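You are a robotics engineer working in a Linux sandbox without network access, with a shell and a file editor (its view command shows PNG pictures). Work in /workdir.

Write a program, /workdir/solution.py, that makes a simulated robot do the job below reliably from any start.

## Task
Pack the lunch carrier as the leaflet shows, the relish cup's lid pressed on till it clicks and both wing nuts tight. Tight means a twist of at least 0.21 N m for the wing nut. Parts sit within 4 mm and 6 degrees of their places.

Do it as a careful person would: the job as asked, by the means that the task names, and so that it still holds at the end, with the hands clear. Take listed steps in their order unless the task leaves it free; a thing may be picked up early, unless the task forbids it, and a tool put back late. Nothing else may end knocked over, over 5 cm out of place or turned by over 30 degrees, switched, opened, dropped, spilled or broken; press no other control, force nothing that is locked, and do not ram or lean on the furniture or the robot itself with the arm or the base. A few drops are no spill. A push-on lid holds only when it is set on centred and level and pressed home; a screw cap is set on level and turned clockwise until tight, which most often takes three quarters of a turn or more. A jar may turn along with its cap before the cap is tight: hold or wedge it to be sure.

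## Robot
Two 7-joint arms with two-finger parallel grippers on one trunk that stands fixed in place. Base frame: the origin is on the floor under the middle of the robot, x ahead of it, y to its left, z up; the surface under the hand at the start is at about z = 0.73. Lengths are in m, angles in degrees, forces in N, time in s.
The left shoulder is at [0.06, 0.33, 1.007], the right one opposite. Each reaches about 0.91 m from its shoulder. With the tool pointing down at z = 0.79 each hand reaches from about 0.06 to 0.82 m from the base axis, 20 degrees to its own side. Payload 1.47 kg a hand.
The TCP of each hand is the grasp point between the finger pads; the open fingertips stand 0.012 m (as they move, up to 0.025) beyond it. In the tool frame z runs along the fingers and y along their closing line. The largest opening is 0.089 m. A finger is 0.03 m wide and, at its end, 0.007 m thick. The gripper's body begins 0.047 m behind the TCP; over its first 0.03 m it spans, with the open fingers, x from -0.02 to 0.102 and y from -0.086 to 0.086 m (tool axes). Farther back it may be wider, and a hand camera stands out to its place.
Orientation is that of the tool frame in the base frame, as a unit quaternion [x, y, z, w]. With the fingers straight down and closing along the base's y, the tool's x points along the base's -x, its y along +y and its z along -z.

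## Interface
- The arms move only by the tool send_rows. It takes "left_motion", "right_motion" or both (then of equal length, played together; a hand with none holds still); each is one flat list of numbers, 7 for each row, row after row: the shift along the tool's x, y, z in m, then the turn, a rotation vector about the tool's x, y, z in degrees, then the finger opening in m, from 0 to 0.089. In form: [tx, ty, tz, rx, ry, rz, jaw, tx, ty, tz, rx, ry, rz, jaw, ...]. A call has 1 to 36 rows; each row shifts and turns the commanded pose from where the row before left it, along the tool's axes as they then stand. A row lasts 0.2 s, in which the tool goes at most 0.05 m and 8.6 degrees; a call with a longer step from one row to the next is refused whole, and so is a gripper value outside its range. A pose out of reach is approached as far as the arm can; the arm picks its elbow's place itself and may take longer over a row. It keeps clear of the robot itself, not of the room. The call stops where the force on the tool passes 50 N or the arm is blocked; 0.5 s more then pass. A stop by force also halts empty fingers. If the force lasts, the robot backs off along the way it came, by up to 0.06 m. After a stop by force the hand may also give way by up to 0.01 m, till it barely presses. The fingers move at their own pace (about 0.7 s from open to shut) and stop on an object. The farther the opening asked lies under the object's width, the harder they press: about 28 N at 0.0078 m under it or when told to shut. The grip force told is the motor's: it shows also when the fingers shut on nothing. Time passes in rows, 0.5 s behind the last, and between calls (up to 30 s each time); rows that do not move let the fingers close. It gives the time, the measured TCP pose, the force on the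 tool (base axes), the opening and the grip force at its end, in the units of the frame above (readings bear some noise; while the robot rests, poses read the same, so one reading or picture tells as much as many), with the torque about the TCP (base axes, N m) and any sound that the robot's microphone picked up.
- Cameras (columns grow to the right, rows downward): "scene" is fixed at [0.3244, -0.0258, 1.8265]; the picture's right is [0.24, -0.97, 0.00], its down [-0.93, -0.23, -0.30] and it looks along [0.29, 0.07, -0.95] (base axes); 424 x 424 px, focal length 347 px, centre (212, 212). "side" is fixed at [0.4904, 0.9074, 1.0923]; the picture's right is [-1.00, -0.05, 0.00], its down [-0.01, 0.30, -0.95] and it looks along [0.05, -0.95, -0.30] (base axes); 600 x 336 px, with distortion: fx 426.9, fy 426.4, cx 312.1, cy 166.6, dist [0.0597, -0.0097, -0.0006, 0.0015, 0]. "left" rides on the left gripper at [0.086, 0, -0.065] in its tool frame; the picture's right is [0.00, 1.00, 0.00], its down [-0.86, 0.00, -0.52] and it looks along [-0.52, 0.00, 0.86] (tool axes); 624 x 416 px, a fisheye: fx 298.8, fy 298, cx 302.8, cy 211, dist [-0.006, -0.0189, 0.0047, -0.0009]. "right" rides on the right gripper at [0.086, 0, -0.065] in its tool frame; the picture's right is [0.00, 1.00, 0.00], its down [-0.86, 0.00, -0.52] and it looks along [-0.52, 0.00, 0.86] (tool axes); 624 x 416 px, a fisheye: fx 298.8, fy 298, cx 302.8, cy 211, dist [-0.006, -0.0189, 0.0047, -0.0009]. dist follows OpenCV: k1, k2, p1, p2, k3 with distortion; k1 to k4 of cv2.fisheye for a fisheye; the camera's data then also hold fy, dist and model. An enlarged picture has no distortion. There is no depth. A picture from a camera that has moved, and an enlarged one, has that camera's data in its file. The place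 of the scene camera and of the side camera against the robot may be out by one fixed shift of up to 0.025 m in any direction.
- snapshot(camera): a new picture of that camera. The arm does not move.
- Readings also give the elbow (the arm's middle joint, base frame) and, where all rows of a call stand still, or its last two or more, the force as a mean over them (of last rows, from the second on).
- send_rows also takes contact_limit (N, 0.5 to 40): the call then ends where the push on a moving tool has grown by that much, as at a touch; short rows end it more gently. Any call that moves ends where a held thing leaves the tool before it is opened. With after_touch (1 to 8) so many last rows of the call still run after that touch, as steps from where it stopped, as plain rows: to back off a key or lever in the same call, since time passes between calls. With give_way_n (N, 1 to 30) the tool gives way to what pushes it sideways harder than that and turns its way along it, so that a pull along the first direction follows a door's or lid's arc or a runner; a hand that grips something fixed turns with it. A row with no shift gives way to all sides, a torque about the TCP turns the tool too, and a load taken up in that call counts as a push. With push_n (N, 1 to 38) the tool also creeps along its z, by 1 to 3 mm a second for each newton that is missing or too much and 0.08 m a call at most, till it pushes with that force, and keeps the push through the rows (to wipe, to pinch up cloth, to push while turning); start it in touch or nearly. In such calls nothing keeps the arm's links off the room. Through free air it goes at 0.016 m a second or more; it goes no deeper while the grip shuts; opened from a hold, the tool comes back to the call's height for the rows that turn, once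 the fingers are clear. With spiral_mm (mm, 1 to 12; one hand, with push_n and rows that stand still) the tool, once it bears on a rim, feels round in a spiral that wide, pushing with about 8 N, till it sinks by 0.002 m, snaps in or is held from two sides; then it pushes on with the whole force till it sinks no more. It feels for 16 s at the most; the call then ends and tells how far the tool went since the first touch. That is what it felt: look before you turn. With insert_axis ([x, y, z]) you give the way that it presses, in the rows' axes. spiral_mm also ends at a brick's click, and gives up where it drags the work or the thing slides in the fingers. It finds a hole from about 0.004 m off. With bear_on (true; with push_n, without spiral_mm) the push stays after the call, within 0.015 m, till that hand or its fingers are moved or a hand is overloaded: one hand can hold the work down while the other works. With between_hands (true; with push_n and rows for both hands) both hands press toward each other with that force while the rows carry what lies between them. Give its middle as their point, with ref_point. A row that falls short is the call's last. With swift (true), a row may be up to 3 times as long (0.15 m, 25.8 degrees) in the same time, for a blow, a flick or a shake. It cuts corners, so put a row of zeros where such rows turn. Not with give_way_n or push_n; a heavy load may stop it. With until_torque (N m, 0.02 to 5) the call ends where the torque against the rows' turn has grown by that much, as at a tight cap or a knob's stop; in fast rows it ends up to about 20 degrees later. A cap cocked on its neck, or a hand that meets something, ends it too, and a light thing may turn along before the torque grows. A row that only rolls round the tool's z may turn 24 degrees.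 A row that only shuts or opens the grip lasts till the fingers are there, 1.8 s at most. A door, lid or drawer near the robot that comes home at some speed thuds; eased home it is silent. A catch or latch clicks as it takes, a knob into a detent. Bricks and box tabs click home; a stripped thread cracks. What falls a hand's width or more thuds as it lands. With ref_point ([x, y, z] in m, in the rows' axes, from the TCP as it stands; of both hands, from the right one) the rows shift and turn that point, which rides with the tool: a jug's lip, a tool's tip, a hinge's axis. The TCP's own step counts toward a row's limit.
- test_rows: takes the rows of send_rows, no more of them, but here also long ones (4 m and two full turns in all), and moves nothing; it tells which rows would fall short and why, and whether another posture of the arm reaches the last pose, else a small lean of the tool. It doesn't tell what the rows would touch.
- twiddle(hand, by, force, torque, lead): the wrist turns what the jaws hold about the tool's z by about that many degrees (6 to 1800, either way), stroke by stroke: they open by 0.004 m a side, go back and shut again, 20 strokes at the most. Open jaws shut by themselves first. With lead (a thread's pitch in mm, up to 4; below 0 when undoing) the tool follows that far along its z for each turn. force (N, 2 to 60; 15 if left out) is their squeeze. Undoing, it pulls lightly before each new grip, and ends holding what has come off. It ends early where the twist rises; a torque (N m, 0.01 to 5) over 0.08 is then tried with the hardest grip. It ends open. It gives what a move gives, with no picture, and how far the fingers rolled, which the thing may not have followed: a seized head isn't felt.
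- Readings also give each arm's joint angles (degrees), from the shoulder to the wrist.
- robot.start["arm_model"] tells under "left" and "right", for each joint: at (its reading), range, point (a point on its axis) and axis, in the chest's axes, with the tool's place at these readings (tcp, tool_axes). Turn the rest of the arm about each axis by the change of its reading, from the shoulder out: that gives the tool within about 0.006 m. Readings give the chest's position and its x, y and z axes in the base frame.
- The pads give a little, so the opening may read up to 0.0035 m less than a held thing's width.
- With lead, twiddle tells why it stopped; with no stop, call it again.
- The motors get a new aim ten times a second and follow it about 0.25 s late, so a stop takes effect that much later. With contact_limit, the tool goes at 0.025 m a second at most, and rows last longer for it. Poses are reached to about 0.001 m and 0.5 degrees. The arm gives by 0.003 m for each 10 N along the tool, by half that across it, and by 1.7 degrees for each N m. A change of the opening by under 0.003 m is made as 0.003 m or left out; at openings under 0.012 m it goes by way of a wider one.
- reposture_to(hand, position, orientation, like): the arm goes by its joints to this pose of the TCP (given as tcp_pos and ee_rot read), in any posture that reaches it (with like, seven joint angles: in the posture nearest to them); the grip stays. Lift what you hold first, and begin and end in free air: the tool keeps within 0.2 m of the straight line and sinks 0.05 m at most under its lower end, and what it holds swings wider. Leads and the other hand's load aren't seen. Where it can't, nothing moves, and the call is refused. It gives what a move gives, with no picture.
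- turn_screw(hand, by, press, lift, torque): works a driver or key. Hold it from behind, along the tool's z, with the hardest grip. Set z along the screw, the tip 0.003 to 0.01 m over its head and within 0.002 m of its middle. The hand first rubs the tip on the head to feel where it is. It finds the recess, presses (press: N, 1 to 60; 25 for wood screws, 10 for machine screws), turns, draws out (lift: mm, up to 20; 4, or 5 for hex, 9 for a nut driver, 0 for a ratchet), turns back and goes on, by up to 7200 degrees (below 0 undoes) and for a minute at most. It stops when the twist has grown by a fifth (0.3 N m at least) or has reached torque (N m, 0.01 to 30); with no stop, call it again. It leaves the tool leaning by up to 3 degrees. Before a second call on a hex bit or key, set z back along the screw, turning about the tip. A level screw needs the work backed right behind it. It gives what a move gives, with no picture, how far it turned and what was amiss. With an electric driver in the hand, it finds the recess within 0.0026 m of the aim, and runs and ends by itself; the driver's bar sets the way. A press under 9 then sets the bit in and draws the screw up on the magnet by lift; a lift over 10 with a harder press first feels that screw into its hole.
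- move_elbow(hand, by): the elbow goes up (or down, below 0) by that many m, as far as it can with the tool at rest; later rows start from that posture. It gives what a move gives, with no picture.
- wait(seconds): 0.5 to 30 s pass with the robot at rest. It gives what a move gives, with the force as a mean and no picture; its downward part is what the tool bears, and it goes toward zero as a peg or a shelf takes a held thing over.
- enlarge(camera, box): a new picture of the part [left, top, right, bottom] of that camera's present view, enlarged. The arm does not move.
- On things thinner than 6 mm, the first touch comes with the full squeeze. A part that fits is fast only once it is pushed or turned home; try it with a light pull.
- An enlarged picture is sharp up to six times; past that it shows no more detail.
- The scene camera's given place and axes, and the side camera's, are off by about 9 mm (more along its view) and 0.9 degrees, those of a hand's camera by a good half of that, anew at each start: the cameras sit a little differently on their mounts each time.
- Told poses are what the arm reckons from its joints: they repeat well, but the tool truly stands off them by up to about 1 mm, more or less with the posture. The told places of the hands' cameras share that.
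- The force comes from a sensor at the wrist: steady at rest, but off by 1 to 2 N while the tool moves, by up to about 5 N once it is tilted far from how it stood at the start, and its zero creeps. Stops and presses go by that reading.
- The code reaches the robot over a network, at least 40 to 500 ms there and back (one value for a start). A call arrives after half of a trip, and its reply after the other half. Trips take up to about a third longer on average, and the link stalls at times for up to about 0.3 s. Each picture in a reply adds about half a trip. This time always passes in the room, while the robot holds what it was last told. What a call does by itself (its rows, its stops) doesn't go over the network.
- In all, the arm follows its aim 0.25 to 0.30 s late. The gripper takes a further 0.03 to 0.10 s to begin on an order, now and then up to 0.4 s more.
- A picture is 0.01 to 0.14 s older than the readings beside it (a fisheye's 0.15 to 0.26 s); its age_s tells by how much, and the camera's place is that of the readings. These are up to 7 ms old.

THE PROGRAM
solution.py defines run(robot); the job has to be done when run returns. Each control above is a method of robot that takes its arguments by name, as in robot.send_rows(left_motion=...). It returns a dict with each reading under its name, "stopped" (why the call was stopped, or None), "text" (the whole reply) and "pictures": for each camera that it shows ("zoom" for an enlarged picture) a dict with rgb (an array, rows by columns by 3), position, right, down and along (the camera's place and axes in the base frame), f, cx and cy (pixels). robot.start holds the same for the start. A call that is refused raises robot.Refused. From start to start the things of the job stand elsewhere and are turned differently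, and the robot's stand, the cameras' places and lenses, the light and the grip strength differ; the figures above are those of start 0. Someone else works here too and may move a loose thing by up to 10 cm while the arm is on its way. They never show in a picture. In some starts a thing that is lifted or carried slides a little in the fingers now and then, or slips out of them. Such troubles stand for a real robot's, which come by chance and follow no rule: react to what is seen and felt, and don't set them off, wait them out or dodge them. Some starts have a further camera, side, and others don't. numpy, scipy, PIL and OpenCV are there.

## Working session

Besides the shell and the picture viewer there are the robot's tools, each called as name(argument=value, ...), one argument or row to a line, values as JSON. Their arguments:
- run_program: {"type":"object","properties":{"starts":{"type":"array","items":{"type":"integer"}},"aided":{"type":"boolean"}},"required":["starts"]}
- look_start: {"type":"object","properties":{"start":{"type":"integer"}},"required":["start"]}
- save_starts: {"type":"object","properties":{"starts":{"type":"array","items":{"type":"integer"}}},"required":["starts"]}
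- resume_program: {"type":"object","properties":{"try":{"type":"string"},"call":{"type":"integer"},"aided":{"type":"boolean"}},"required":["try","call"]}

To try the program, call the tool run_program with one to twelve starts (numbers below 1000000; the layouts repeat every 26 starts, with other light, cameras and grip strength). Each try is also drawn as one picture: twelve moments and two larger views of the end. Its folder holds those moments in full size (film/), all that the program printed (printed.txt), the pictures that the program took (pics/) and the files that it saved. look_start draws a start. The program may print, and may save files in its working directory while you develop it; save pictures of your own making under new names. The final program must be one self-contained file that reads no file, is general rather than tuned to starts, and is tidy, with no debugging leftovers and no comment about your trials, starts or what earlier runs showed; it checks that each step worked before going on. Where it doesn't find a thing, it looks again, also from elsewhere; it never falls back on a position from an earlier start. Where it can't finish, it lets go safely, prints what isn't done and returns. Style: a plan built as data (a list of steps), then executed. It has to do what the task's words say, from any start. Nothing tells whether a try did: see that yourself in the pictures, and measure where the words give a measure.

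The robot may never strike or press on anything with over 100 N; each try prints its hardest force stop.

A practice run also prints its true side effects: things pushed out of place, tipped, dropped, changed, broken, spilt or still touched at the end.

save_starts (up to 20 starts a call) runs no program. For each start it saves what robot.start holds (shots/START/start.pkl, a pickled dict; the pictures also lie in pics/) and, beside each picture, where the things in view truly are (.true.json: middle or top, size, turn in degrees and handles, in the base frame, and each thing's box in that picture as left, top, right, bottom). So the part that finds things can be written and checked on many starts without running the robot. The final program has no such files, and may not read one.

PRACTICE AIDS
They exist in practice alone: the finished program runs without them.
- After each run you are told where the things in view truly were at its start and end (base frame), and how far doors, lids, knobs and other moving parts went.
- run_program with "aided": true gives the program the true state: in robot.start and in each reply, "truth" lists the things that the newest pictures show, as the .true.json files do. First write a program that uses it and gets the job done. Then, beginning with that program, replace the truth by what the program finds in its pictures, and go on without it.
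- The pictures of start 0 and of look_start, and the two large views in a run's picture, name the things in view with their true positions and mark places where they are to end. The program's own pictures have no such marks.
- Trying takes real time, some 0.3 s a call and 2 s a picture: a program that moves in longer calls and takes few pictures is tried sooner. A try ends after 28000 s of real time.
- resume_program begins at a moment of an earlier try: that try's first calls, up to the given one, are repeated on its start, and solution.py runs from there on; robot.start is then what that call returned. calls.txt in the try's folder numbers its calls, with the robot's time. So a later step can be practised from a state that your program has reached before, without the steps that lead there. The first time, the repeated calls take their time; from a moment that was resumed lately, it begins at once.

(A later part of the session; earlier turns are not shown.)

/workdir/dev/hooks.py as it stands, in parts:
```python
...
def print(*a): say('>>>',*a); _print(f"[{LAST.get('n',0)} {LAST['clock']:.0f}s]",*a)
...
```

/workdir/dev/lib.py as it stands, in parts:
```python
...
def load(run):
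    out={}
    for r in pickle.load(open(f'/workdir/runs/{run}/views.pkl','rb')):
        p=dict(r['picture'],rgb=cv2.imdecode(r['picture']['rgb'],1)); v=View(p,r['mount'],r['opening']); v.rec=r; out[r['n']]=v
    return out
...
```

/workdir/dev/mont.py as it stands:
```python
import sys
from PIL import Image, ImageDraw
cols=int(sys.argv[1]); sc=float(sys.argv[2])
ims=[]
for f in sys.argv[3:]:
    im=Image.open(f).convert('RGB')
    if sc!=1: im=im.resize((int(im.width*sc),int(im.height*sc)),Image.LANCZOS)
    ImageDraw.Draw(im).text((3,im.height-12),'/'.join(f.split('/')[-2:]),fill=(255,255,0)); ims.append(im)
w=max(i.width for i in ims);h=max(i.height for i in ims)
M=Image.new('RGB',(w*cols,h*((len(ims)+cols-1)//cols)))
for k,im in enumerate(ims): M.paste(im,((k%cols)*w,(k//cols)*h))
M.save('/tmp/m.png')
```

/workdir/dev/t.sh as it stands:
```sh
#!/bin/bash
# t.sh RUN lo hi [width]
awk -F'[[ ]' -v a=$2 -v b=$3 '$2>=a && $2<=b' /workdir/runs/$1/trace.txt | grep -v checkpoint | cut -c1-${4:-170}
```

```bash
cd /workdir && dev/t.sh 030_start111 30 225 170 | grep -v "lined\|feel True"; echo ...; dev/t.sh 030_start111 470 610 170 | grep -v "lined\|feel True"
```

```text
[32 72s] rod [ 489.6 -118.7  930.2] was [ 490.9 -117.3  930. ] elev 76 q0.78
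[32 72s] frame [554.3 -82.9 730. ] y29.0 t0.0 miss 0.05
[32 72s] == blue pan right grip [ -0.  -54.   53.1] y-0.0 t180.0 at [ 561.2 -438.8  736.4] y1.6 t2.8
[36 79s] sight blue pan [ 560.5 -438.9  739.5] y-0.3 t0.7 q0.89
[36 79s] == blue pan right grip [ -0.  -54.   53.1] y-0.0 t180.0 at [ 560.5 -438.9  739.5] y-0.3 t0.7
[40 85s] sight blue pan [ 560.  -439.3  739.3] y-0.4 t0.4 q0.88
[44 92s] stop: stopped in row 4 (right hand): the held thing left the tool; the commanded pose is now the measured one
[44 92s] >>> Could not thread the blue pan on the rods: the right arm was stopped: stopped in row 4 (right hand): the held thing left the tool; the commanded pose is now 
[44 92s] #### look over the table and find the frame
[52 106s] survey l (0.62, 0.29) yellow pan:0.78 green pan:0.51 pan lid:0.98 relish cup:0.88 relish cup lid:0.85 known 5
[58 123s] survey r (0.62, 0.29) blue pan:0.84 green pan:0.74 red pan:0.62 handle:0.61 known 8
[62 133s] follow frame [556.  -81.5 728.9] y28.6 t0.0 q0.70 frame [556.  -81.5 730. ] y28.6 t0.0
[63 133s] follow frame [555.8 -81.9 728.1] y28.7 t0.0 q0.85 frame [555.8 -81.9 730. ] y28.7 t0.0
[63 133s] #### thread the blue pan on the rods
[63 133s] == blue pan right grip [-10.7 -53.   52.8] y-15.0 t172.0 at [ 560.8 -439.3  736.6] y1.3 t2.3
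[67 141s] rod [619.1 -47.4 930. ] was [620.7 -46.4 930. ] elev 71 q0.84
[71 147s] rod [ 489.5 -118.7  930.1] was [ 490.9 -117.4  930. ] elev 70 q0.78
[71 147s] frame [554.3 -83.1 730. ] y28.8 t0.0 miss 0.03
[71 147s] == blue pan right grip [-10.7 -53.   52.8] y-15.0 t172.0 at [ 560.8 -439.3  736.6] y1.3 t2.3
[76 156s] sight blue pan [ 560.3 -440.1  739.3] y-0.7 t0.3 q0.87
[76 156s] == blue pan right grip [-10.7 -53.   52.8] y-15.0 t172.0 at [ 560.3 -440.1  739.3] y-0.7 t0.3
[80 161s] sight blue pan [ 560.3 -440.1  739.4] y-0.9 t0.4 q0.86
[86 170s] hold vs plan [ 0.1 -2.3 -1.5 -1.7  1.4 -1.6] q0.85 jaw 5.0 25.2
[87 173s] stop: stopped in row 4 (right hand): the held thing left the tool; the commanded pose is now the measured one
[87 173s] >>> Could not thread the blue pan on the rods: the right arm was stopped: stopped in row 4 (right hand): the held thing left the tool; the commanded pose is now
[87 173s] #### look over the table and find the frame
[95 187s] survey l (0.62, 0.29) yellow pan:0.79 green pan:0.51 pan lid:0.98 relish cup:0.88 relish cup lid:0.86 known 5
[101 203s] survey r (0.62, 0.29) blue pan:0.84 green pan:0.71 red pan:0.61 handle:0.61 known 8
[105 213s] follow frame [555.6 -81.6 729. ] y28.7 t0.0 q0.71 frame [555.6 -81.6 730. ] y28.7 t0.0
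[106 213s] follow frame [555.4 -82.  728.2] y28.7 t0.0 q0.84 frame [555.4 -82.  730. ] y28.7 t0.0
[106 213s] #### thread the blue pan on the rods
[106 213s] == blue pan right grip [-10.7  53.   52.8] y15.0 t172.0 at [ 555.9 -455.3  737. ] y1.7 t1.9
[110 223s] rod [619.2 -47.2 929.9] was [620.3 -46.5 930. ] elev 71 q0.85
[114 229s] rod [ 489.5 -118.5  930.1] was [ 490.4 -117.5  930. ] elev 70 q0.81
[114 229s] frame [554.3 -82.8 730. ] y28.8 t0.0 miss 0.01
[114 229s] == blue pan right grip [-10.7  53.   52.8] y15.0 t172.0 at [ 555.9 -455.3  737. ] y1.7 t1.9
[119 238s] sight blue pan [ 555.  -455.4  739. ] y0.1 t0.5 q0.87
[119 238s] == blue pan right grip [-10.7  53.   52.8] y15.0 t172.0 at [ 555.  -455.4  739. ] y0.1 t0.5
[123 243s] sight blue pan [ 554.9 -455.9  739.2] y0.2 t0.4 q0.90
[130 253s] hold vs plan [-0.6  2.2 -2.7  1.5  2.3  2. ] q0.86 jaw 4.7 24.4
[134 262s] rod [619.1 -46.9 929.9] was [619.2 -47.2 930. ] elev 76 q0.80
[138 267s] hold vs plan [-5.8  1.5 -7.3  0.7  8.5  3.3] q0.83 jaw 4.3 24.7
[147 283s] rod [619.2 -47.5 930.1] was [619.2 -47.2 930. ] elev 49 q0.49
[148 293s] feel False load [555.4 -82.6 740. ] y28.6 t0.3 F [ 0.5  0.4 -1.2]
[154 303s] feel False load [554.4 -82.3 740.4] y29.0 t0.1 F [ 0.3  0.5 -0.7]
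[161 314s] feel False load [554.4 -83.4 740.2] y29.0 t0.2 F [ 0.6  0.8 -1.2]
[164 319s] feel False load [555.6 -82.3 740.7] y28.9 t0.4 F [ 0.5  0.4 -1.1]
[171 330s] feel False load [553.2 -83.1 740.8] y28.5 t0.2 F [ 0.1  0.4 -0.9]
[180 344s] feel False load [554.4 -81.4 741. ] y28.5 t0.3 F [ 0.3  0.5 -0.6]
[191 362s] feel False load [554.3 -83.3 741.4] y28.7 t0.1 F [ 0.1  1.5 -0.5]
[198 373s] >>> Could not thread the blue pan on the rods: the blue pan does not go down to its seat.
[198 373s] #### thread the blue pan on the rods
[199 376s] stop: stopped in row 13 (right hand): the held thing left the tool; the commanded pose is now the measured one
[199 376s] feel False load [555.4 -82.7 789. ] y28.8 t0.3 F [0.5 1.4 0.6]
[201 378s] >>> Could not thread the blue pan on the rods: the blue pan is not in the fingers as it was.
[201 378s] #### look over the table and find the frame
[208 394s] survey l (0.62, 0.29) blue pan:0.68 yellow pan:0.80 green pan:0.51 handle:0.17 pan lid:0.98 relish cup:0.88 relish cup lid:0.87 known 5
[214 410s] survey r (0.62, 0.29) blue pan:0.74 green pan:0.74 red pan:0.62 handle:0.59 known 7
[219 421s] #### thread the blue pan on the rods
[219 421s] == blue pan left grip [ 0.  54.  53.1] y-0.0 t180.0 at [552.6 -79.3 737.3] y29.2 t1.0
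[225 436s] rod [616.4 -42.5 928.4] was [619.2 -47.2 930. ] elev 77 q0.65
...
[471 868s] feel False load [552.6 -76.3 856.3] y39.9 t0.3 F [-0.1 -1.1  2.2]
[476 874s] sight relish cup [552.6 -76.2 855.6] y39.9 t0.3 q0.96
[476 874s] #### set the lid on the relish cup
[476 874s] == relish cup lid left grip [-1.5  2.6 25.6] y-60.0 t172.0 at [718.2  72.9 734.5] y0.0 t0.5
[480 884s] sight relish cup lid [718.8  73.9 734.4] y0.0 t0.5 q0.82
[480 884s] == relish cup lid left grip [-1.5  2.6 25.6] y-60.0 t172.0 at [718.8  73.9 734.4] y0.0 t0.5
[484 891s] >>> Could not set the lid on the relish cup: the relish cup lid is no longer where it was.
[484 891s] #### look over the table and find the frame
[489 901s] survey l (0.62, 0.29) handle:0.16 pan lid:0.98 relish cup lid:0.87 known 8
[495 914s] survey r (0.62, 0.29) handle:0.65 known 9
[499 921s] follow red pan [553.5 -76.4 850.1] y30.8 t1.5 q0.81 frame [553.3 -76.9 730. ] y30.7 t0.0
[500 921s] follow red pan [553.  -76.6 851.4] y30.7 t0.8 q0.83 frame [552.8 -77.1 730. ] y30.6 t0.0
[500 921s] #### set the lid on the relish cup
[500 921s] == relish cup lid left grip [ 0.  -0.  23.6] y-80.0 t180.0 at [737.3 128.4 733.2] y0.0 t1.3
[507 941s] sight relish cup lid [737.2 129.1 734.7] y0.0 t0.4 q0.85
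[507 941s] == relish cup lid left grip [ 0.  -0.  23.6] y-80.0 t180.0 at [737.2 129.1 734.7] y0.0 t0.4
[511 948s] sight relish cup lid [737.1 129.4 734.5] y0.0 t0.4 q0.86
[518 958s] hold vs plan [ 0.  -0.2  0.3  0.3 -0.   0.2] q0.84 jaw 51.8 17.5
[519 962s] SOUND ['heard: thud'] []
[519 962s] stop: stopped in row 8 (left hand): the held thing left the tool; the commanded pose is now the measured one
[519 962s] >>> Could not set the lid on the relish cup: the left arm was stopped: stopped in row 8 (left hand): the held thing left the tool; the commanded pose is now th
[519 962s] #### look over the table and find the frame
[524 970s] survey l (0.62, 0.29) pan lid:0.98 known 7
[530 982s] survey r (0.62, 0.29) handle:0.62 known 8
[535 990s] follow red pan [553.3 -76.1 850. ] y30.7 t1.7 q0.00 frame [553.2 -76.6 730. ] y30.7 t0.0
[536 990s] follow red pan [552.9 -76.6 851.3] y30.7 t0.7 q0.83 frame [552.7 -77.1 730. ] y30.6 t0.0
[536 990s] #### set the lid on the relish cup
[540 999s] survey r (0.62, 0.29)  known 8
[546 1009s] survey l (0.62, 0.29)  known 8
[550 1016s] survey l (0.62, 0.08) relish cup lid:0.84 known 9
[550 1016s] == relish cup lid right grip [ 0.   0.  23.6] y40.0 t180.0 at [571.2 145.8 731.4] y0.1 t5.7
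[558 1038s] >>> Could not set the lid on the relish cup: the relish cup lid is no longer where it was.
[558 1038s] #### look over the table and find the frame
[565 1055s] survey l (0.62, 0.29) pan lid:0.98 known 7
[571 1068s] survey r (0.62, 0.29) handle:0.61 known 8
[576 1075s] follow red pan [552.9 -76.2 850. ] y30.9 t1.6 q0.00 frame [552.8 -76.7 730. ] y30.8 t0.0
[577 1075s] follow red pan [552.7 -76.6 851.2] y30.7 t0.9 q0.83 frame [552.6 -77.1 730. ] y30.6 t0.0
[577 1075s] #### set the lid on the relish cup
[581 1084s] survey r (0.62, 0.29)  known 8
[587 1095s] survey l (0.62, 0.29)  known 8
[591 1101s] survey l (0.62, 0.08) relish cup lid:0.84 known 9
[591 1101s] == relish cup lid right grip [ 0.   0.  23.6] y40.0 t180.0 at [570.6 145.6 730.3] y0.1 t5.8
[597 1121s] sight relish cup lid [566.4 140.6 725.8] y-1.9 t17.1 q0.56
[597 1121s] == relish cup lid left grip [ 0.  -0.  23.6] y-0.0 t180.0 at [566.4 140.6 725.8] y-1.9 t17.1
[604 1142s] >>> Could not set the lid on the relish cup: the relish cup lid is no longer where it was.
[604 1142s] #### look over the table and find the frame
[609 1152s] survey l (0.62, 0.29) pan lid:0.98 known 7
```

```bash
cd /workdir && python dev/mont.py 4 0.62 runs/030_start111/v0{480,511,518,524,550,558,597,604}.jpg
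```

```text
(no output)
```

View /tmp/m.png

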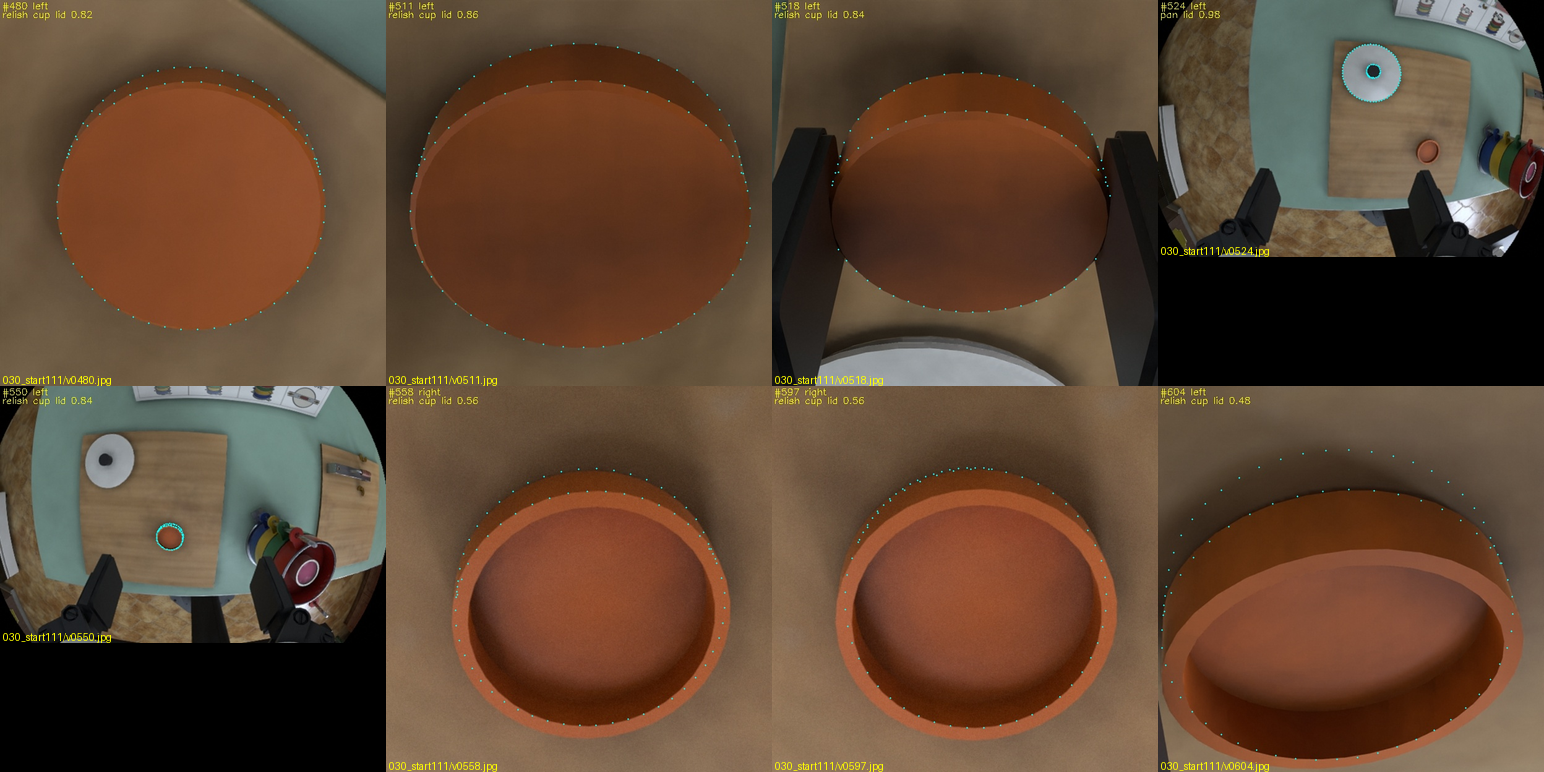

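```bash
cd /workdir && dev/t.sh 030_start114 835 965 170 | grep -v "lined\|feel True\|rolled"; python - <<'E'
import json,glob
f=sorted(glob.glob('/workdir/shots/21/**/*scene*.true.json',recursive=True))[0]
d=json.load(open(f)); 
for t in (d if isinstance(d,list) else d.get('things',d))[:40]:
    if any(w in t['name'] for w in ('pan','cup','nut','handle')): print(t)
E
python dev/mont.py 4 0.62 runs/030_start114/v0{846,847,854,872,876,880,884,888}.jpg 2>&1 | tail -1; ls runs/030_start114/v0{8[4-9],9[0-2]}*
```

```text
[839 1490s] stop: stopped in row 5 (right hand): the torque grew by the amount asked; the commanded pose is now the measured one
[849 1504s] follow handle [590.4 -69.3 883.5] y79.1 t3.9 q0.36 frame [589.6 -69.9 730.2] y79.0 t0.0
[850 1504s] follow handle [589.2 -69.8 884.1] y78.9 t2.3 q0.51 frame [588.4 -70.3 730.2] y78.8 t0.0
[850 1504s] #### tighten the first wing nut
[850 1504s] pair right [ 574.  -142.9  953.2] y-45.2 t180.0 holder [549.1 -31.7 912.9] y13.8 t112.0
[854 1515s] >>> Could not tighten the first wing nut: the first wing nut is no longer where it was.
[854 1515s] #### look over the table and find the frame
[861 1530s] survey l (0.62, 0.29)  known 11
[867 1540s] survey r (0.62, 0.29)  known 11
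[875 1552s] follow handle [ 415.1 -349.4  884.5] y177.8 t1.0 q0.45 frame [ 414.4 -348.7  730.2] y-2.2 t0.0
[888 1572s] follow handle [ 478.8 -225.8  882.4] y90.3 t8.3 q0.40 frame [ 478.1 -226.4  730.2] y90.3 t0.0
[889 1572s] >>> Could not look over the table and find the frame: the carrier is nowhere to be seen.
[889 1572s] #### look over the table and find the frame
[897 1589s] survey l (0.62, 0.29)  known 11
[903 1599s] survey r (0.62, 0.29)  known 11
[907 1605s] follow handle [ 446.3 -420.1  881.7] y5.3 t3.7 q0.36 frame [ 445.6 -419.4  730.2] y5.2 t0.0
[912 1612s] follow handle [ 415.1 -355.8  881.2] y-4.6 t2.6 q0.43 frame [ 414.5 -355.   730.2] y-4.7 t0.0
[917 1619s] follow handle [ 519.  -263.5  882.5] y88.8 t6.1 q0.37 frame [ 518.3 -264.1  730.2] y88.8 t0.0
[918 1619s] follow handle [ 517.9 -267.5  879.3] y90.3 t5.7 q0.59 frame [ 517.2 -268.2  730.2] y90.3 t0.0
[918 1619s] #### tighten the first wing nut
[918 1619s] pair right [ 517.6 -342.1  953.2] y-33.7 t180.0 holder [ 567.  -237.6  912.9] y-24.7 t112.0
[922 1630s] >>> Could not tighten the first wing nut: the first wing nut is no longer where it was.
[922 1630s] #### look over the table and find the frame
[930 1644s] survey l (0.62, 0.29)  known 11
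[936 1655s] survey r (0.62, 0.29)  known 11
[940 1660s] follow handle [ 478.7 -324.4  880.2] y90.1 t7.9 q0.38 frame [ 478.  -325.1  730.2] y90.1 t0.0
[945 1667s] follow handle [585.6 -87.5 884.5] y79.1 t0.6 q0.51 frame [584.8 -88.1 730.2] y79.1 t0.0
[946 1667s] follow handle [585.3 -86.5 885.3] y79.2 t0.4 q0.73 frame [584.4 -87.  730.2] y79.2 t0.0
[946 1667s] #### tighten the first wing nut
[946 1667s] pair right [ 570.5 -159.7  953.2] y-44.9 t180.0 holder [544.9 -48.6 912.9] y14.2 t112.0
[950 1678s] sight first wing nut [ 569.1 -159.9  918.6] y136.6 t0.1 q0.76
[956 1695s] feel False tool [545.1 -48.1 913.3] y14.7 t112.0 F [0.2 0.  0.7]
[962 1701s] bearing l [545. -48. 913.] y14.4 t110.8 lag [ 1.8 11.7 -2.3] F [-1.2  0.6 15.8] M [-0.11 -0.06 -0.02] jaw 0.0 19.2
[963 1701s] sight first wing nut [ 569.3 -160.1  919. ] y136.9 t0.5 q0.72
{'name': 'blue lunch pan', 'centre': [0.56, -0.34, 0.759], 'size': [0.17, 0.112, 0.043], 'yaw': 0.0, 'tilt': 0, 'foot_top_z': [0.738, 0.781], 'box': [81, 125, 119, 165]}
{'name': 'yellow lunch pan', 'centre': [0.565, 0.464, 0.759], 'size': [0.17, 0.112, 0.043], 'yaw': 59.0, 'tilt': 10, 'foot_top_z': [0.721, 0.797], 'box': [297, 261, 340, 319]}
{'name': 'green lunch pan', 'centre': [0.528, -0.191, 0.759], 'size': [0.17, 0.112, 0.043], 'yaw': -10.0, 'tilt': 0, 'foot_top_z': [0.738, 0.781], 'box': [122, 143, 163, 180]}
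{'name': 'red lunch pan', 'centre': [0.56, 0.23, 0.759], 'size': [0.17, 0.112, 0.043], 'yaw': 0.0, 'tilt': 0, 'foot_top_z': [0.738, 0.781], 'box': [230, 219, 269, 267]}
{'name': 'relish cup', 'centre': [0.735, 0.27, 0.75], 'size': [0.046, 0.046, 0.024], 'yaw': -90.0, 'tilt': 0, 'foot_top_z': [0.738, 0.762], 'box': [219, 292, 236, 310]}
{'name': 'lunch pan lid', 'centre': [0.733, 0.385, 0.751], 'size': [0.112, 0.112, 0.027], 'yaw': -90.0, 'tilt': 0, 'foot_top_z': [0.738, 0.765], 'box': [242, 304, 282, 346]}
{'name': 'carrier handle', 'centre': [0.735, -0.21, 0.778], 'size': [0.172, 0.024, 0.079], 'yaw': -90.0, 'tilt': 0, 'foot_top_z': [0.738, 0.817], 'box': [71, 191, 122, 230]}
{'name': 'relish cup lid', 'centre': [0.735, 0.188, 0.744], 'size': [0.053, 0.053, 0.012], 'yaw': -90.0, 'tilt': 0, 'foot_top_z': [0.738, 0.75], 'box': [195, 276, 213, 295]}
{'name': 'wing nut', 'centre': [0.672, -0.357, 0.745], 'size': [0.032, 0.014, 0.019], 'yaw': -84.0, 'tilt': 90, 'foot_top_z': [0.738, 0.752], 'box': [71, 167, 81, 175]}
{'name': 'wing nut', 'centre': [0.782, -0.365, 0.745], 'size': [0.032, 0.014, 0.019], 'yaw': -170.0, 'tilt': 90, 'foot_top_z': [0.738, 0.752], 'box': [46, 192, 55, 202]}
FileNotFoundError: [Errno 2] No such file or directory: 'runs/030_start114/v0846.jpg'
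runs/030_start114/v0845.jpg
runs/030_start114/v0849.jpg
runs/030_start114/v0850.jpg
runs/030_start114/v0854.jpg
runs/030_start114/v0861.jpg
runs/030_start114/v0867.jpg
runs/030_start114/v0871.jpg
runs/030_start114/v0875.jpg
runs/030_start114/v0876.jpg
runs/030_start114/v0880.jpg
runs/030_start114/v0884.jpg
runs/030_start114/v0888.jpg
runs/030_start114/v0889.jpg
runs/030_start114/v0897.jpg
runs/030_start114/v0903.jpg
runs/030_start114/v0907.jpg
runs/030_start114/v0908.jpg
runs/030_start114/v0912.jpg
runs/030_start114/v0913.jpg
runs/030_start114/v0917.jpg
runs/030_start114/v0918.jpg
runs/030_start114/v0922.jpg
```

```bash
cd /workdir && python dev/mont.py 4 0.62 runs/030_start114/v0{849,850,854,871,876,880,917,918}.jpg; dev/t.sh 030_start114 815 850 170; sed -n '/^83[3-9]\|^84[0-5]/p' runs/030_start114/log.txt | cut -c1-230
```

```text
[820 1454s] sight second wing nut [597.9 -16.2 919.9] y69.3 t0.6 q0.74
[823 1459s] lined [0.3 0.9 0.3] asked [0. 0. 0.]
[824 1461s] feel True tool [597.7 -15.3 954.7] y69.6 t179.7 F [0.  0.3 0.6]
[826 1469s] rolled 179 True r [597.5 -16.1 954.1] y-110.0 t179.8 lag [0.1 0.3 0.3] F [-0.9 -3.   1.1] M [-0.05 -0.07  0.04] jaw 3.8 25.7
[832 1477s] sight second wing nut [597.7 -14.5 919.6] y-110.4 t1.2 q0.74
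[836 1484s] lined [-0.2  0.4  0.3] asked [-0.  -0.8  0.2]
[837 1486s] feel True tool [597.4 -14.1 954.1] y69.5 t179.8 F [0.1 0.4 0.7]
[839 1490s] stop: stopped in row 5 (right hand): the torque grew by the amount asked; the commanded pose is now the measured one
[839 1490s] rolled 179 False r [597.6 -14.4 954. ] y25.2 t179.8 lag [0. 0. 0.] F [ 0.3 -0.2  0.7] M [-0.06 -0.05 -0.1 ] jaw 3.8 25.8
[849 1504s] follow handle [590.4 -69.3 883.5] y79.1 t3.9 q0.36 frame [589.6 -69.9 730.2] y79.0 t0.0
[850 1504s] follow handle [589.2 -69.8 884.1] y78.9 t2.3 q0.51 frame [588.4 -70.3 730.2] y78.8 t0.0
[850 1504s] #### tighten the first wing nut
[850 1504s] pair right [ 574.  -142.9  953.2] y-45.2 t180.0 holder [549.1 -31.7 912.9] y13.8 t112.0
833 1479.3 send_rows r rows3 {} tcp=[0.5975, -0.0133, 0.9648] ee_=[0.819, 0.574, -0.002, 0.0] for=[0.1, 0.4, 0.5] wri=[-0.06, -0.01, 0.01] ope=0.016 gra=0.0 joi=[40.1, 32.2, -13.7, 74.0, 7.5, 74.9, -43.7] 
834 1480.7 wait r rows0 {'seconds': 0.5} tcp=[0.5975, -0.0133, 0.9648] ee_=[0.819, 0.574, -0.002, 0.0] for=[0.1, 0.3, 0.5] wri=[-0.05, -0.01, 0.0] ope=0.016 gra=0.1 joi=[40.1, 32.2, -13.7, 74.0, 7.5, 74.9, -43.6] 
835 1482.3 send_rows r rows4 {} tcp=[0.5973, -0.0138, 0.9654] ee_=[0.822, 0.57, -0.002, 0.0] for=[0.2, 0.4, 0.8] wri=[-0.06, 0.0, 0.0] ope=0.016 gra=0.0 joi=[40.0, 32.1, -13.7, 74.0, 7.5, 75.0, -43.2] 
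836 1483.7 wait r rows0 {'seconds': 0.5} tcp=[0.5973, -0.014, 0.9653] ee_=[0.822, 0.57, -0.002, 0.0] for=[0.0, 0.3, 0.6] wri=[-0.05, -0.02, 0.0] ope=0.016 gra=0.1 joi=[40.0, 32.0, -13.7, 74.0, 7.5, 75.0, -43.2] 
837 1485.8 send_rows r rows6 {'contact_limit': 5} tcp=[0.5971, -0.014, 0.954] ee_=[0.822, 0.57, -0.002, 0.0] for=[0.1, 0.4, 0.7] wri=[-0.07, -0.01, 0.0] ope=0.016 gra=0.0 joi=[40.0, 32.2, -13.6, 75.6, 7.5, 73.3, -43.3] 
838 1487.0 send_rows r rows1 {} tcp=[0.5971, -0.014, 0.954] ee_=[0.821, 0.571, -0.002, 0.0] for=[0.1, 0.5, 0.8] wri=[-0.07, -0.01, 0.04] ope=0.0038 gra=25.7 joi=[40.0, 32.2, -13.6, 75.6, 7.5, 73.2, -43.3] 
839 1490.0 send_rows r rows18 {'until_torque': 0.13} tcp=[0.5973, -0.0143, 0.9539] ee_=[0.976, 0.218, 0.0, 0.002] for=[0.3, -0.2, 0.7] wri=[-0.06, -0.05, -0.1] ope=0.0038 gra=25.8 joi=[46.1, 33.1, -22.3, 75.8, 12.3, 73.5, -1.5] st
840 1491.2 send_rows r rows1 {} tcp=[0.5972, -0.0143, 0.9539] ee_=[0.976, 0.218, -0.001, 0.001] for=[0.1, 0.3, 0.5] wri=[-0.05, -0.01, 0.0] ope=0.016 gra=0.2 joi=[46.0, 33.1, -22.2, 75.8, 12.3, 73.5, -1.6] 
841 1492.7 send_rows r rows3 {} tcp=[0.5969, -0.0143, 0.9738] ee_=[0.976, 0.218, -0.001, 0.001] for=[0.1, 0.2, 0.5] wri=[-0.04, -0.01, 0.0] ope=0.016 gra=0.1 joi=[45.7, 32.7, -22.2, 73.1, 11.9, 76.5, -1.3] 
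842 1495.2 send_rows r rows8 {} tcp=[0.5438, -0.1018, 1.0396] ee_=[0.985, 0.003, 0.174, -0.001] for=[0.1, 0.0, 0.8] wri=[-0.01, 0.04, -0.01] ope=0.089 gra=0.1 joi=[57.2, -2.8, -28.2, 113.7, -13.7, 51.7, 35.5] 
843 1496.2 send_rows r rows1 {} tcp=[0.5441, -0.1018, 1.0395] ee_=[0.985, 0.002, 0.174, 0.0] for=[0.0, -0.1, 0.8] wri=[0.01, 0.01, 0.0] ope=0.089 gra=0.0 joi=[57.2, -2.7, -28.2, 113.5, -13.6, 51.8, 35.4] 
844 1497.6 wait r rows0 {'seconds': 0.5} tcp=[0.5441, -0.1018, 1.0395] ee_=[0.985, 0.002, 0.174, 0.0] for=[0.0, 0.0, 0.8] wri=[-0.01, 0.02, -0.01] ope=0.089 gra=0.1 joi=[57.2, -2.7, -28.2, 113.5, -13.6, 51.8, 35.4] 
```

View /tmp/m.png

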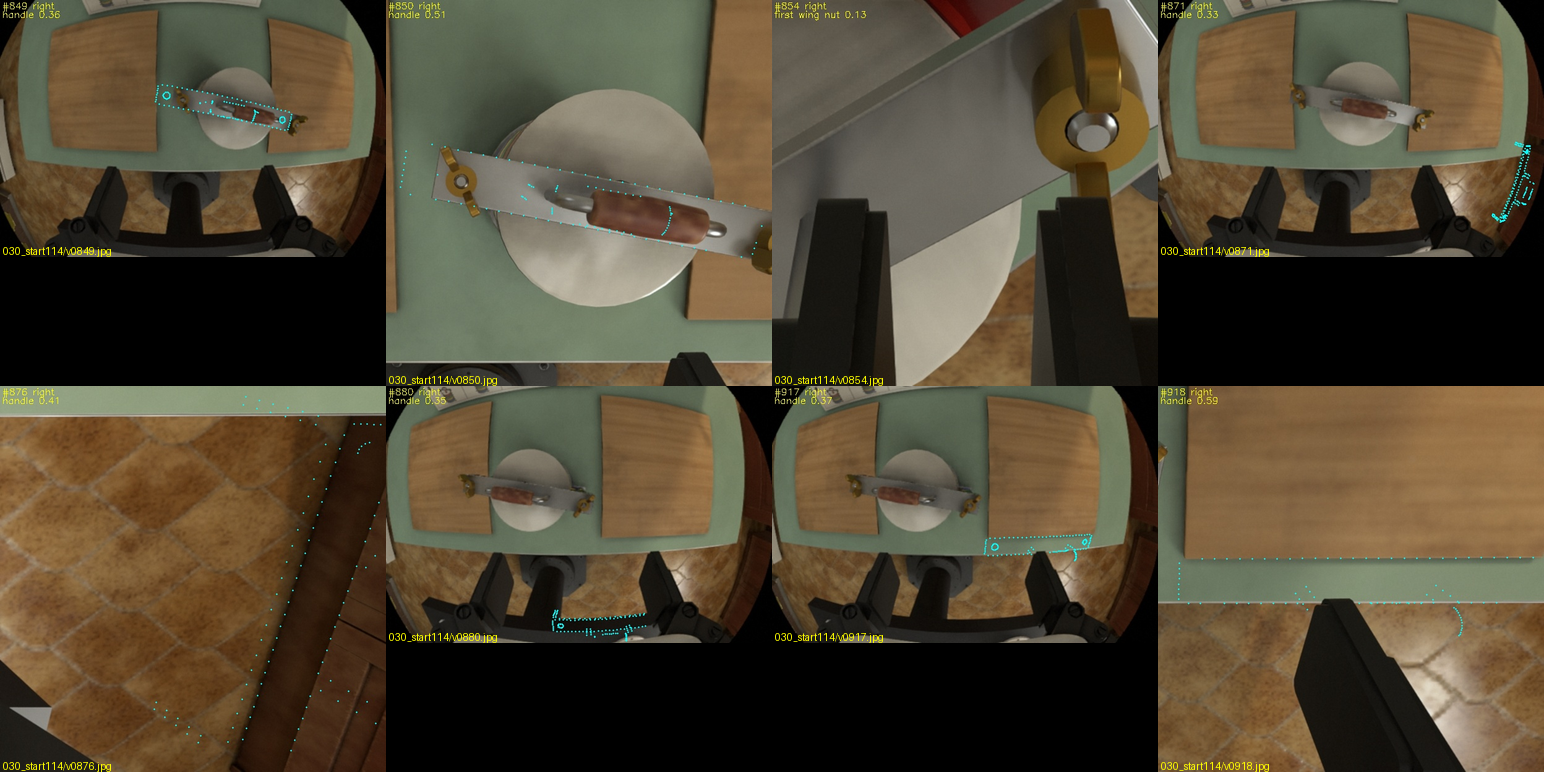

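```bash
cd /workdir && dev/t.sh 030_start106 930 1102 170 | grep -v "lined\|feel True" | head -30; awk '$1>=948 && $1<=975' runs/030_start106/log.txt | sed 's/tcp=.*for=/for=/; s/joi=.*//' | cut -c1-150
```

```text
[932 1676s] follow handle [544.6 106.5 884.5] y83.0 t1.1 q0.52 frame [544.1 105.9 731. ] y83.0 t0.0
[933 1676s] follow handle [543.7 106.6 884.4] y83.3 t0.4 q0.71 frame [543.2 106.  731. ] y83.2 t0.0
[933 1676s] #### tighten the second wing nut
[933 1676s] pair left [551.9 179.5 953.7] y-11.8 t180.0 holder [586.   62.  918.6] y-61.8 t112.0
[941 1698s] sight second wing nut [550.3 178.3 919.3] y167.5 t0.5 q0.85
[947 1715s] feel False tool [587.8  61.3 919.7] y-62.1 t112.3 F [ 0.7 -1.4 -0.4]
[952 1721s] bearing r [588.1  61.2 918.7] y-60.5 t111.7 lag [-8.5 -1.  -3.1] F [-1.4 -3.3 12.6] M [0.38 0.29 0.02] jaw 0.0 22.4
[953 1721s] sight second wing nut [550.6 178.3 919.3] y167.4 t0.4 q0.85
[960 1732s] rolled 4 True l [550.3 178.1 955. ] y-16.3 t179.9 lag [-0.7  1.  -1.7] F [ 0.4 -0.9  1.9] M [ 0.05 -0.07  0.07] jaw 3.9 25.7
[961 1734s] rolled 4 True l [550.3 178.1 954.9] y-20.6 t179.9 lag [-0.7  1.  -1.6] F [ 0.5 -0.7  2.1] M [ 0.02 -0.09  0.09] jaw 3.9 25.9
[962 1735s] rolled 4 True l [550.2 178.1 954.9] y-24.3 t179.9 lag [-0.7  1.1 -1.6] F [ 0.7 -0.6  2.1] M [ 0.04 -0.05  0.09] jaw 3.9 25.7
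[963 1736s] rolled 4 True l [550.2 178.1 954.9] y-28.7 t179.8 lag [-0.6  1.1 -1.6] F [ 0.2 -2.   2.4] M [ 0.04 -0.05  0.09] jaw 3.9 25.8
[964 1738s] rolled 4 True l [550.2 178.1 954.9] y-32.4 t179.9 lag [-0.5  1.2 -1.6] F [ 0.2 -2.5  2.1] M [-0.01 -0.05  0.09] jaw 3.9 25.6
[965 1739s] rolled 4 True l [550.2 178.2 954.9] y-36.6 t179.6 lag [-0.5  1.1 -1.6] F [-0.5 -2.7  2.2] M [ 0.01 -0.05  0.09] jaw 3.9 26.1
[966 1740s] rolled 4 True l [550.2 178.1 954.8] y-40.5 t179.8 lag [-0.4  1.2 -1.5] F [-0.3 -3.   2.4] M [ 0.02 -0.03  0.12] jaw 3.9 26.4
[967 1742s] rolled 4 True l [550.2 178.2 954.8] y-44.3 t179.7 lag [-0.3  1.2 -1.5] F [-0.1 -3.2  2.4] M [ 0.   -0.02  0.09] jaw 3.9 26.6
[968 1743s] rolled 4 True l [550.2 178.1 954.8] y-48.7 t179.7 lag [-0.2  1.3 -1.5] F [-0.1 -3.2  1.6] M [-0.14 -0.22  0.11] jaw 3.9 25.7
[969 1744s] rolled 4 True l [550.2 178.1 954.8] y-52.3 t179.6 lag [-0.1  1.3 -1.5] F [-0.5 -3.   1.8] M [-0.12 -0.2   0.12] jaw 3.9 25.7
[970 1746s] rolled 4 True l [550.1 178.1 954.7] y-56.5 t179.6 lag [-0.1  1.4 -1.4] F [ 0.2 -1.9  2.3] M [ 0.05 -0.06  0.14] jaw 3.9 26.0
[971 1747s] rolled 4 True l [550.1 178.1 954.7] y-60.4 t179.7 lag [ 0.   1.4 -1.4] F [ 0.2 -2.9  2. ] M [ 0.04 -0.05  0.19] jaw 3.9 25.3
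[972 1748s] rolled 4 True l [550.1 178.1 954.7] y-64.5 t179.8 lag [ 0.1  1.4 -1.4] F [-2.8 -1.8  3. ] M [-0.03 -0.1   0.19] jaw 3.9 26.6
[973 1750s] rolled 4 True l [550.1 178.1 954.7] y-68.2 t179.8 lag [ 0.2  1.3 -1.4] F [-0.1 -3.2  2.1] M [ 0.05 -0.05  0.18] jaw 3.9 26.1
[974 1751s] rolled 4 True l [550.1 178.2 954.7] y-72.3 t179.6 lag [ 0.2  1.3 -1.4] F [-1.9 -2.7  2.2] M [-0.02 -0.07  0.15] jaw 3.9 25.7
[975 1752s] rolled 4 True l [550.1 178.1 954.7] y-76.3 t179.8 lag [ 0.4  1.3 -1.4] F [ 0.1 -1.9  2. ] M [ 0.09 -0.06  0.15] jaw 3.9 26.4
[976 1754s] rolled 4 True l [550.2 178.1 954.6] y-80.5 t179.6 lag [ 0.5  1.2 -1.3] F [-2.  -0.8  3.3] M [ 0.   -0.07  0.18] jaw 3.9 26.0
[977 1755s] rolled 4 True l [550.1 178.1 954.6] y-84.5 t179.8 lag [ 0.6  1.2 -1.3] F [ 0.6 -1.3  2.3] M [ 0.05 -0.06  0.14] jaw 3.9 26.1
[978 1756s] rolled 4 True l [550.1 178.1 954.6] y-88.2 t179.8 lag [ 0.7  1.2 -1.3] F [ 0.  -2.7  2.1] M [ 0.01 -0.08  0.21] jaw 3.9 25.8
[979 1758s] rolled 4 True l [550.1 178.1 954.6] y-92.3 t179.7 lag [ 0.8  1.1 -1.3] F [-2.4 -1.1  3.4] M [ 0.   -0.04  0.2 ] jaw 3.9 26.4
[980 1759s] rolled 4 True l [550.1 178.1 954.6] y-96.3 t179.8 lag [ 0.8  1.1 -1.3] F [-0.1 -3.   2.3] M [ 0.12 -0.08  0.23] jaw 4.4 25.8
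[981 1760s] rolled 4 True l [550.1 178.1 954.5] y-100.1 t179.7 lag [ 0.9  1.  -1.2] F [-0.1 -1.8  2.4] M [ 0.06 -0.11  0.21] jaw 4.4 26.4
948 1716.5 send_rows r rows1 {} for=[0.2, -2.1, 2.0] wri=[0.26, 0.18, 0.02] ope=0.0 gra=22.7 
949 1717.6 send_rows r rows1 {} for=[-0.7, -2.9, 4.8] wri=[0.28, 0.21, 0.02] ope=0.0 gra=22.2 
950 1718.7 send_rows r rows1 {} for=[1.5, -1.6, 6.6] wri=[0.34, 0.19, 0.0] ope=0.0 gra=22.0 
951 1719.8 send_rows r rows1 {} for=[1.0, -2.3, 9.2] wri=[0.37, 0.22, 0.0] ope=0.0 gra=21.5 
952 1720.9 send_rows r rows1 {} for=[-1.4, -3.3, 12.6] wri=[0.38, 0.29, 0.02] ope=0.0 gra=22.4 
954 1723.2 send_rows l rows3 {} for=[-0.4, -0.3, -0.3] wri=[0.02, -0.07, 0.01] ope=0.0161 gra=0.0 
955 1724.5 wait l rows0 {'seconds': 0.5} for=[-0.5, -0.5, -0.2] wri=[0.04, -0.08, 0.01] ope=0.0161 gra=0.0 
956 1726.3 send_rows l rows4 {} for=[-0.5, -0.5, -0.3] wri=[0.05, -0.08, 0.0] ope=0.0161 gra=0.0 
957 1727.6 wait l rows0 {'seconds': 0.5} for=[-0.6, -0.5, -0.2] wri=[0.05, -0.1, 0.0] ope=0.0161 gra=0.0 
958 1729.7 send_rows l rows6 {'contact_limit': 5} for=[-0.4, -0.6, -0.4] wri=[0.04, -0.08, 0.01] ope=0.0161 gra=0.2 
959 1731.0 send_rows l rows1 {} for=[0.0, -1.0, 2.1] wri=[0.01, -0.11, 0.0] ope=0.0039 gra=26.1 
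960 1732.3 send_rows l rows2 {} for=[0.4, -0.9, 1.9] wri=[0.05, -0.07, 0.07] ope=0.0039 gra=25.7 
961 1733.6 send_rows l rows2 {} for=[0.5, -0.7, 2.1] wri=[0.02, -0.09, 0.09] ope=0.0039 gra=25.9 
962 1734.9 send_rows l rows2 {} for=[0.7, -0.6, 2.1] wri=[0.04, -0.05, 0.09] ope=0.0039 gra=25.7 
963 1736.4 send_rows l rows2 {} for=[0.2, -2.0, 2.4] wri=[0.04, -0.05, 0.09] ope=0.0039 gra=25.8 
964 1737.7 send_rows l rows2 {} for=[0.2, -2.5, 2.1] wri=[-0.01, -0.05, 0.09] ope=0.0039 gra=25.6 
965 1739.0 send_rows l rows2 {} for=[-0.5, -2.7, 2.2] wri=[0.01, -0.05, 0.09] ope=0.0039 gra=26.1 
966 1740.4 send_rows l rows2 {} for=[-0.3, -3.0, 2.4] wri=[0.02, -0.03, 0.12] ope=0.0039 gra=26.4 
967 1741.7 send_rows l rows2 {} for=[-0.1, -3.2, 2.4] wri=[0.0, -0.02, 0.09] ope=0.0039 gra=26.6 
968 1743.1 send_rows l rows2 {} for=[-0.1, -3.2, 1.6] wri=[-0.14, -0.22, 0.11] ope=0.0039 gra=25.7 
969 1744.4 send_rows l rows2 {} for=[-0.5, -3.0, 1.8] wri=[-0.12, -0.2, 0.12] ope=0.0039 gra=25.7 
970 1745.7 send_rows l rows2 {} for=[0.2, -1.9, 2.3] wri=[0.05, -0.06, 0.14] ope=0.0039 gra=26.0 
971 1747.0 send_rows l rows2 {} for=[0.2, -2.9, 2.0] wri=[0.04, -0.05, 0.19] ope=0.0039 gra=25.3 
972 1748.3 send_rows l rows2 {} for=[-2.8, -1.8, 3.0] wri=[-0.03, -0.1, 0.19] ope=0.0039 gra=26.6 
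973 1749.7 send_rows l rows2 {} for=[-0.1, -3.2, 2.1] wri=[0.05, -0.05, 0.18] ope=0.0039 gra=26.1 
974 1750.9 send_rows l rows2 {} for=[-1.9, -2.7, 2.2] wri=[-0.02, -0.07, 0.15] ope=0.0039 gra=25.7 
975 1752.2 send_rows l rows2 {} for=[0.1, -1.9, 2.0] wri=[0.09, -0.06, 0.15] ope=0.0039 gra=26.4 
```

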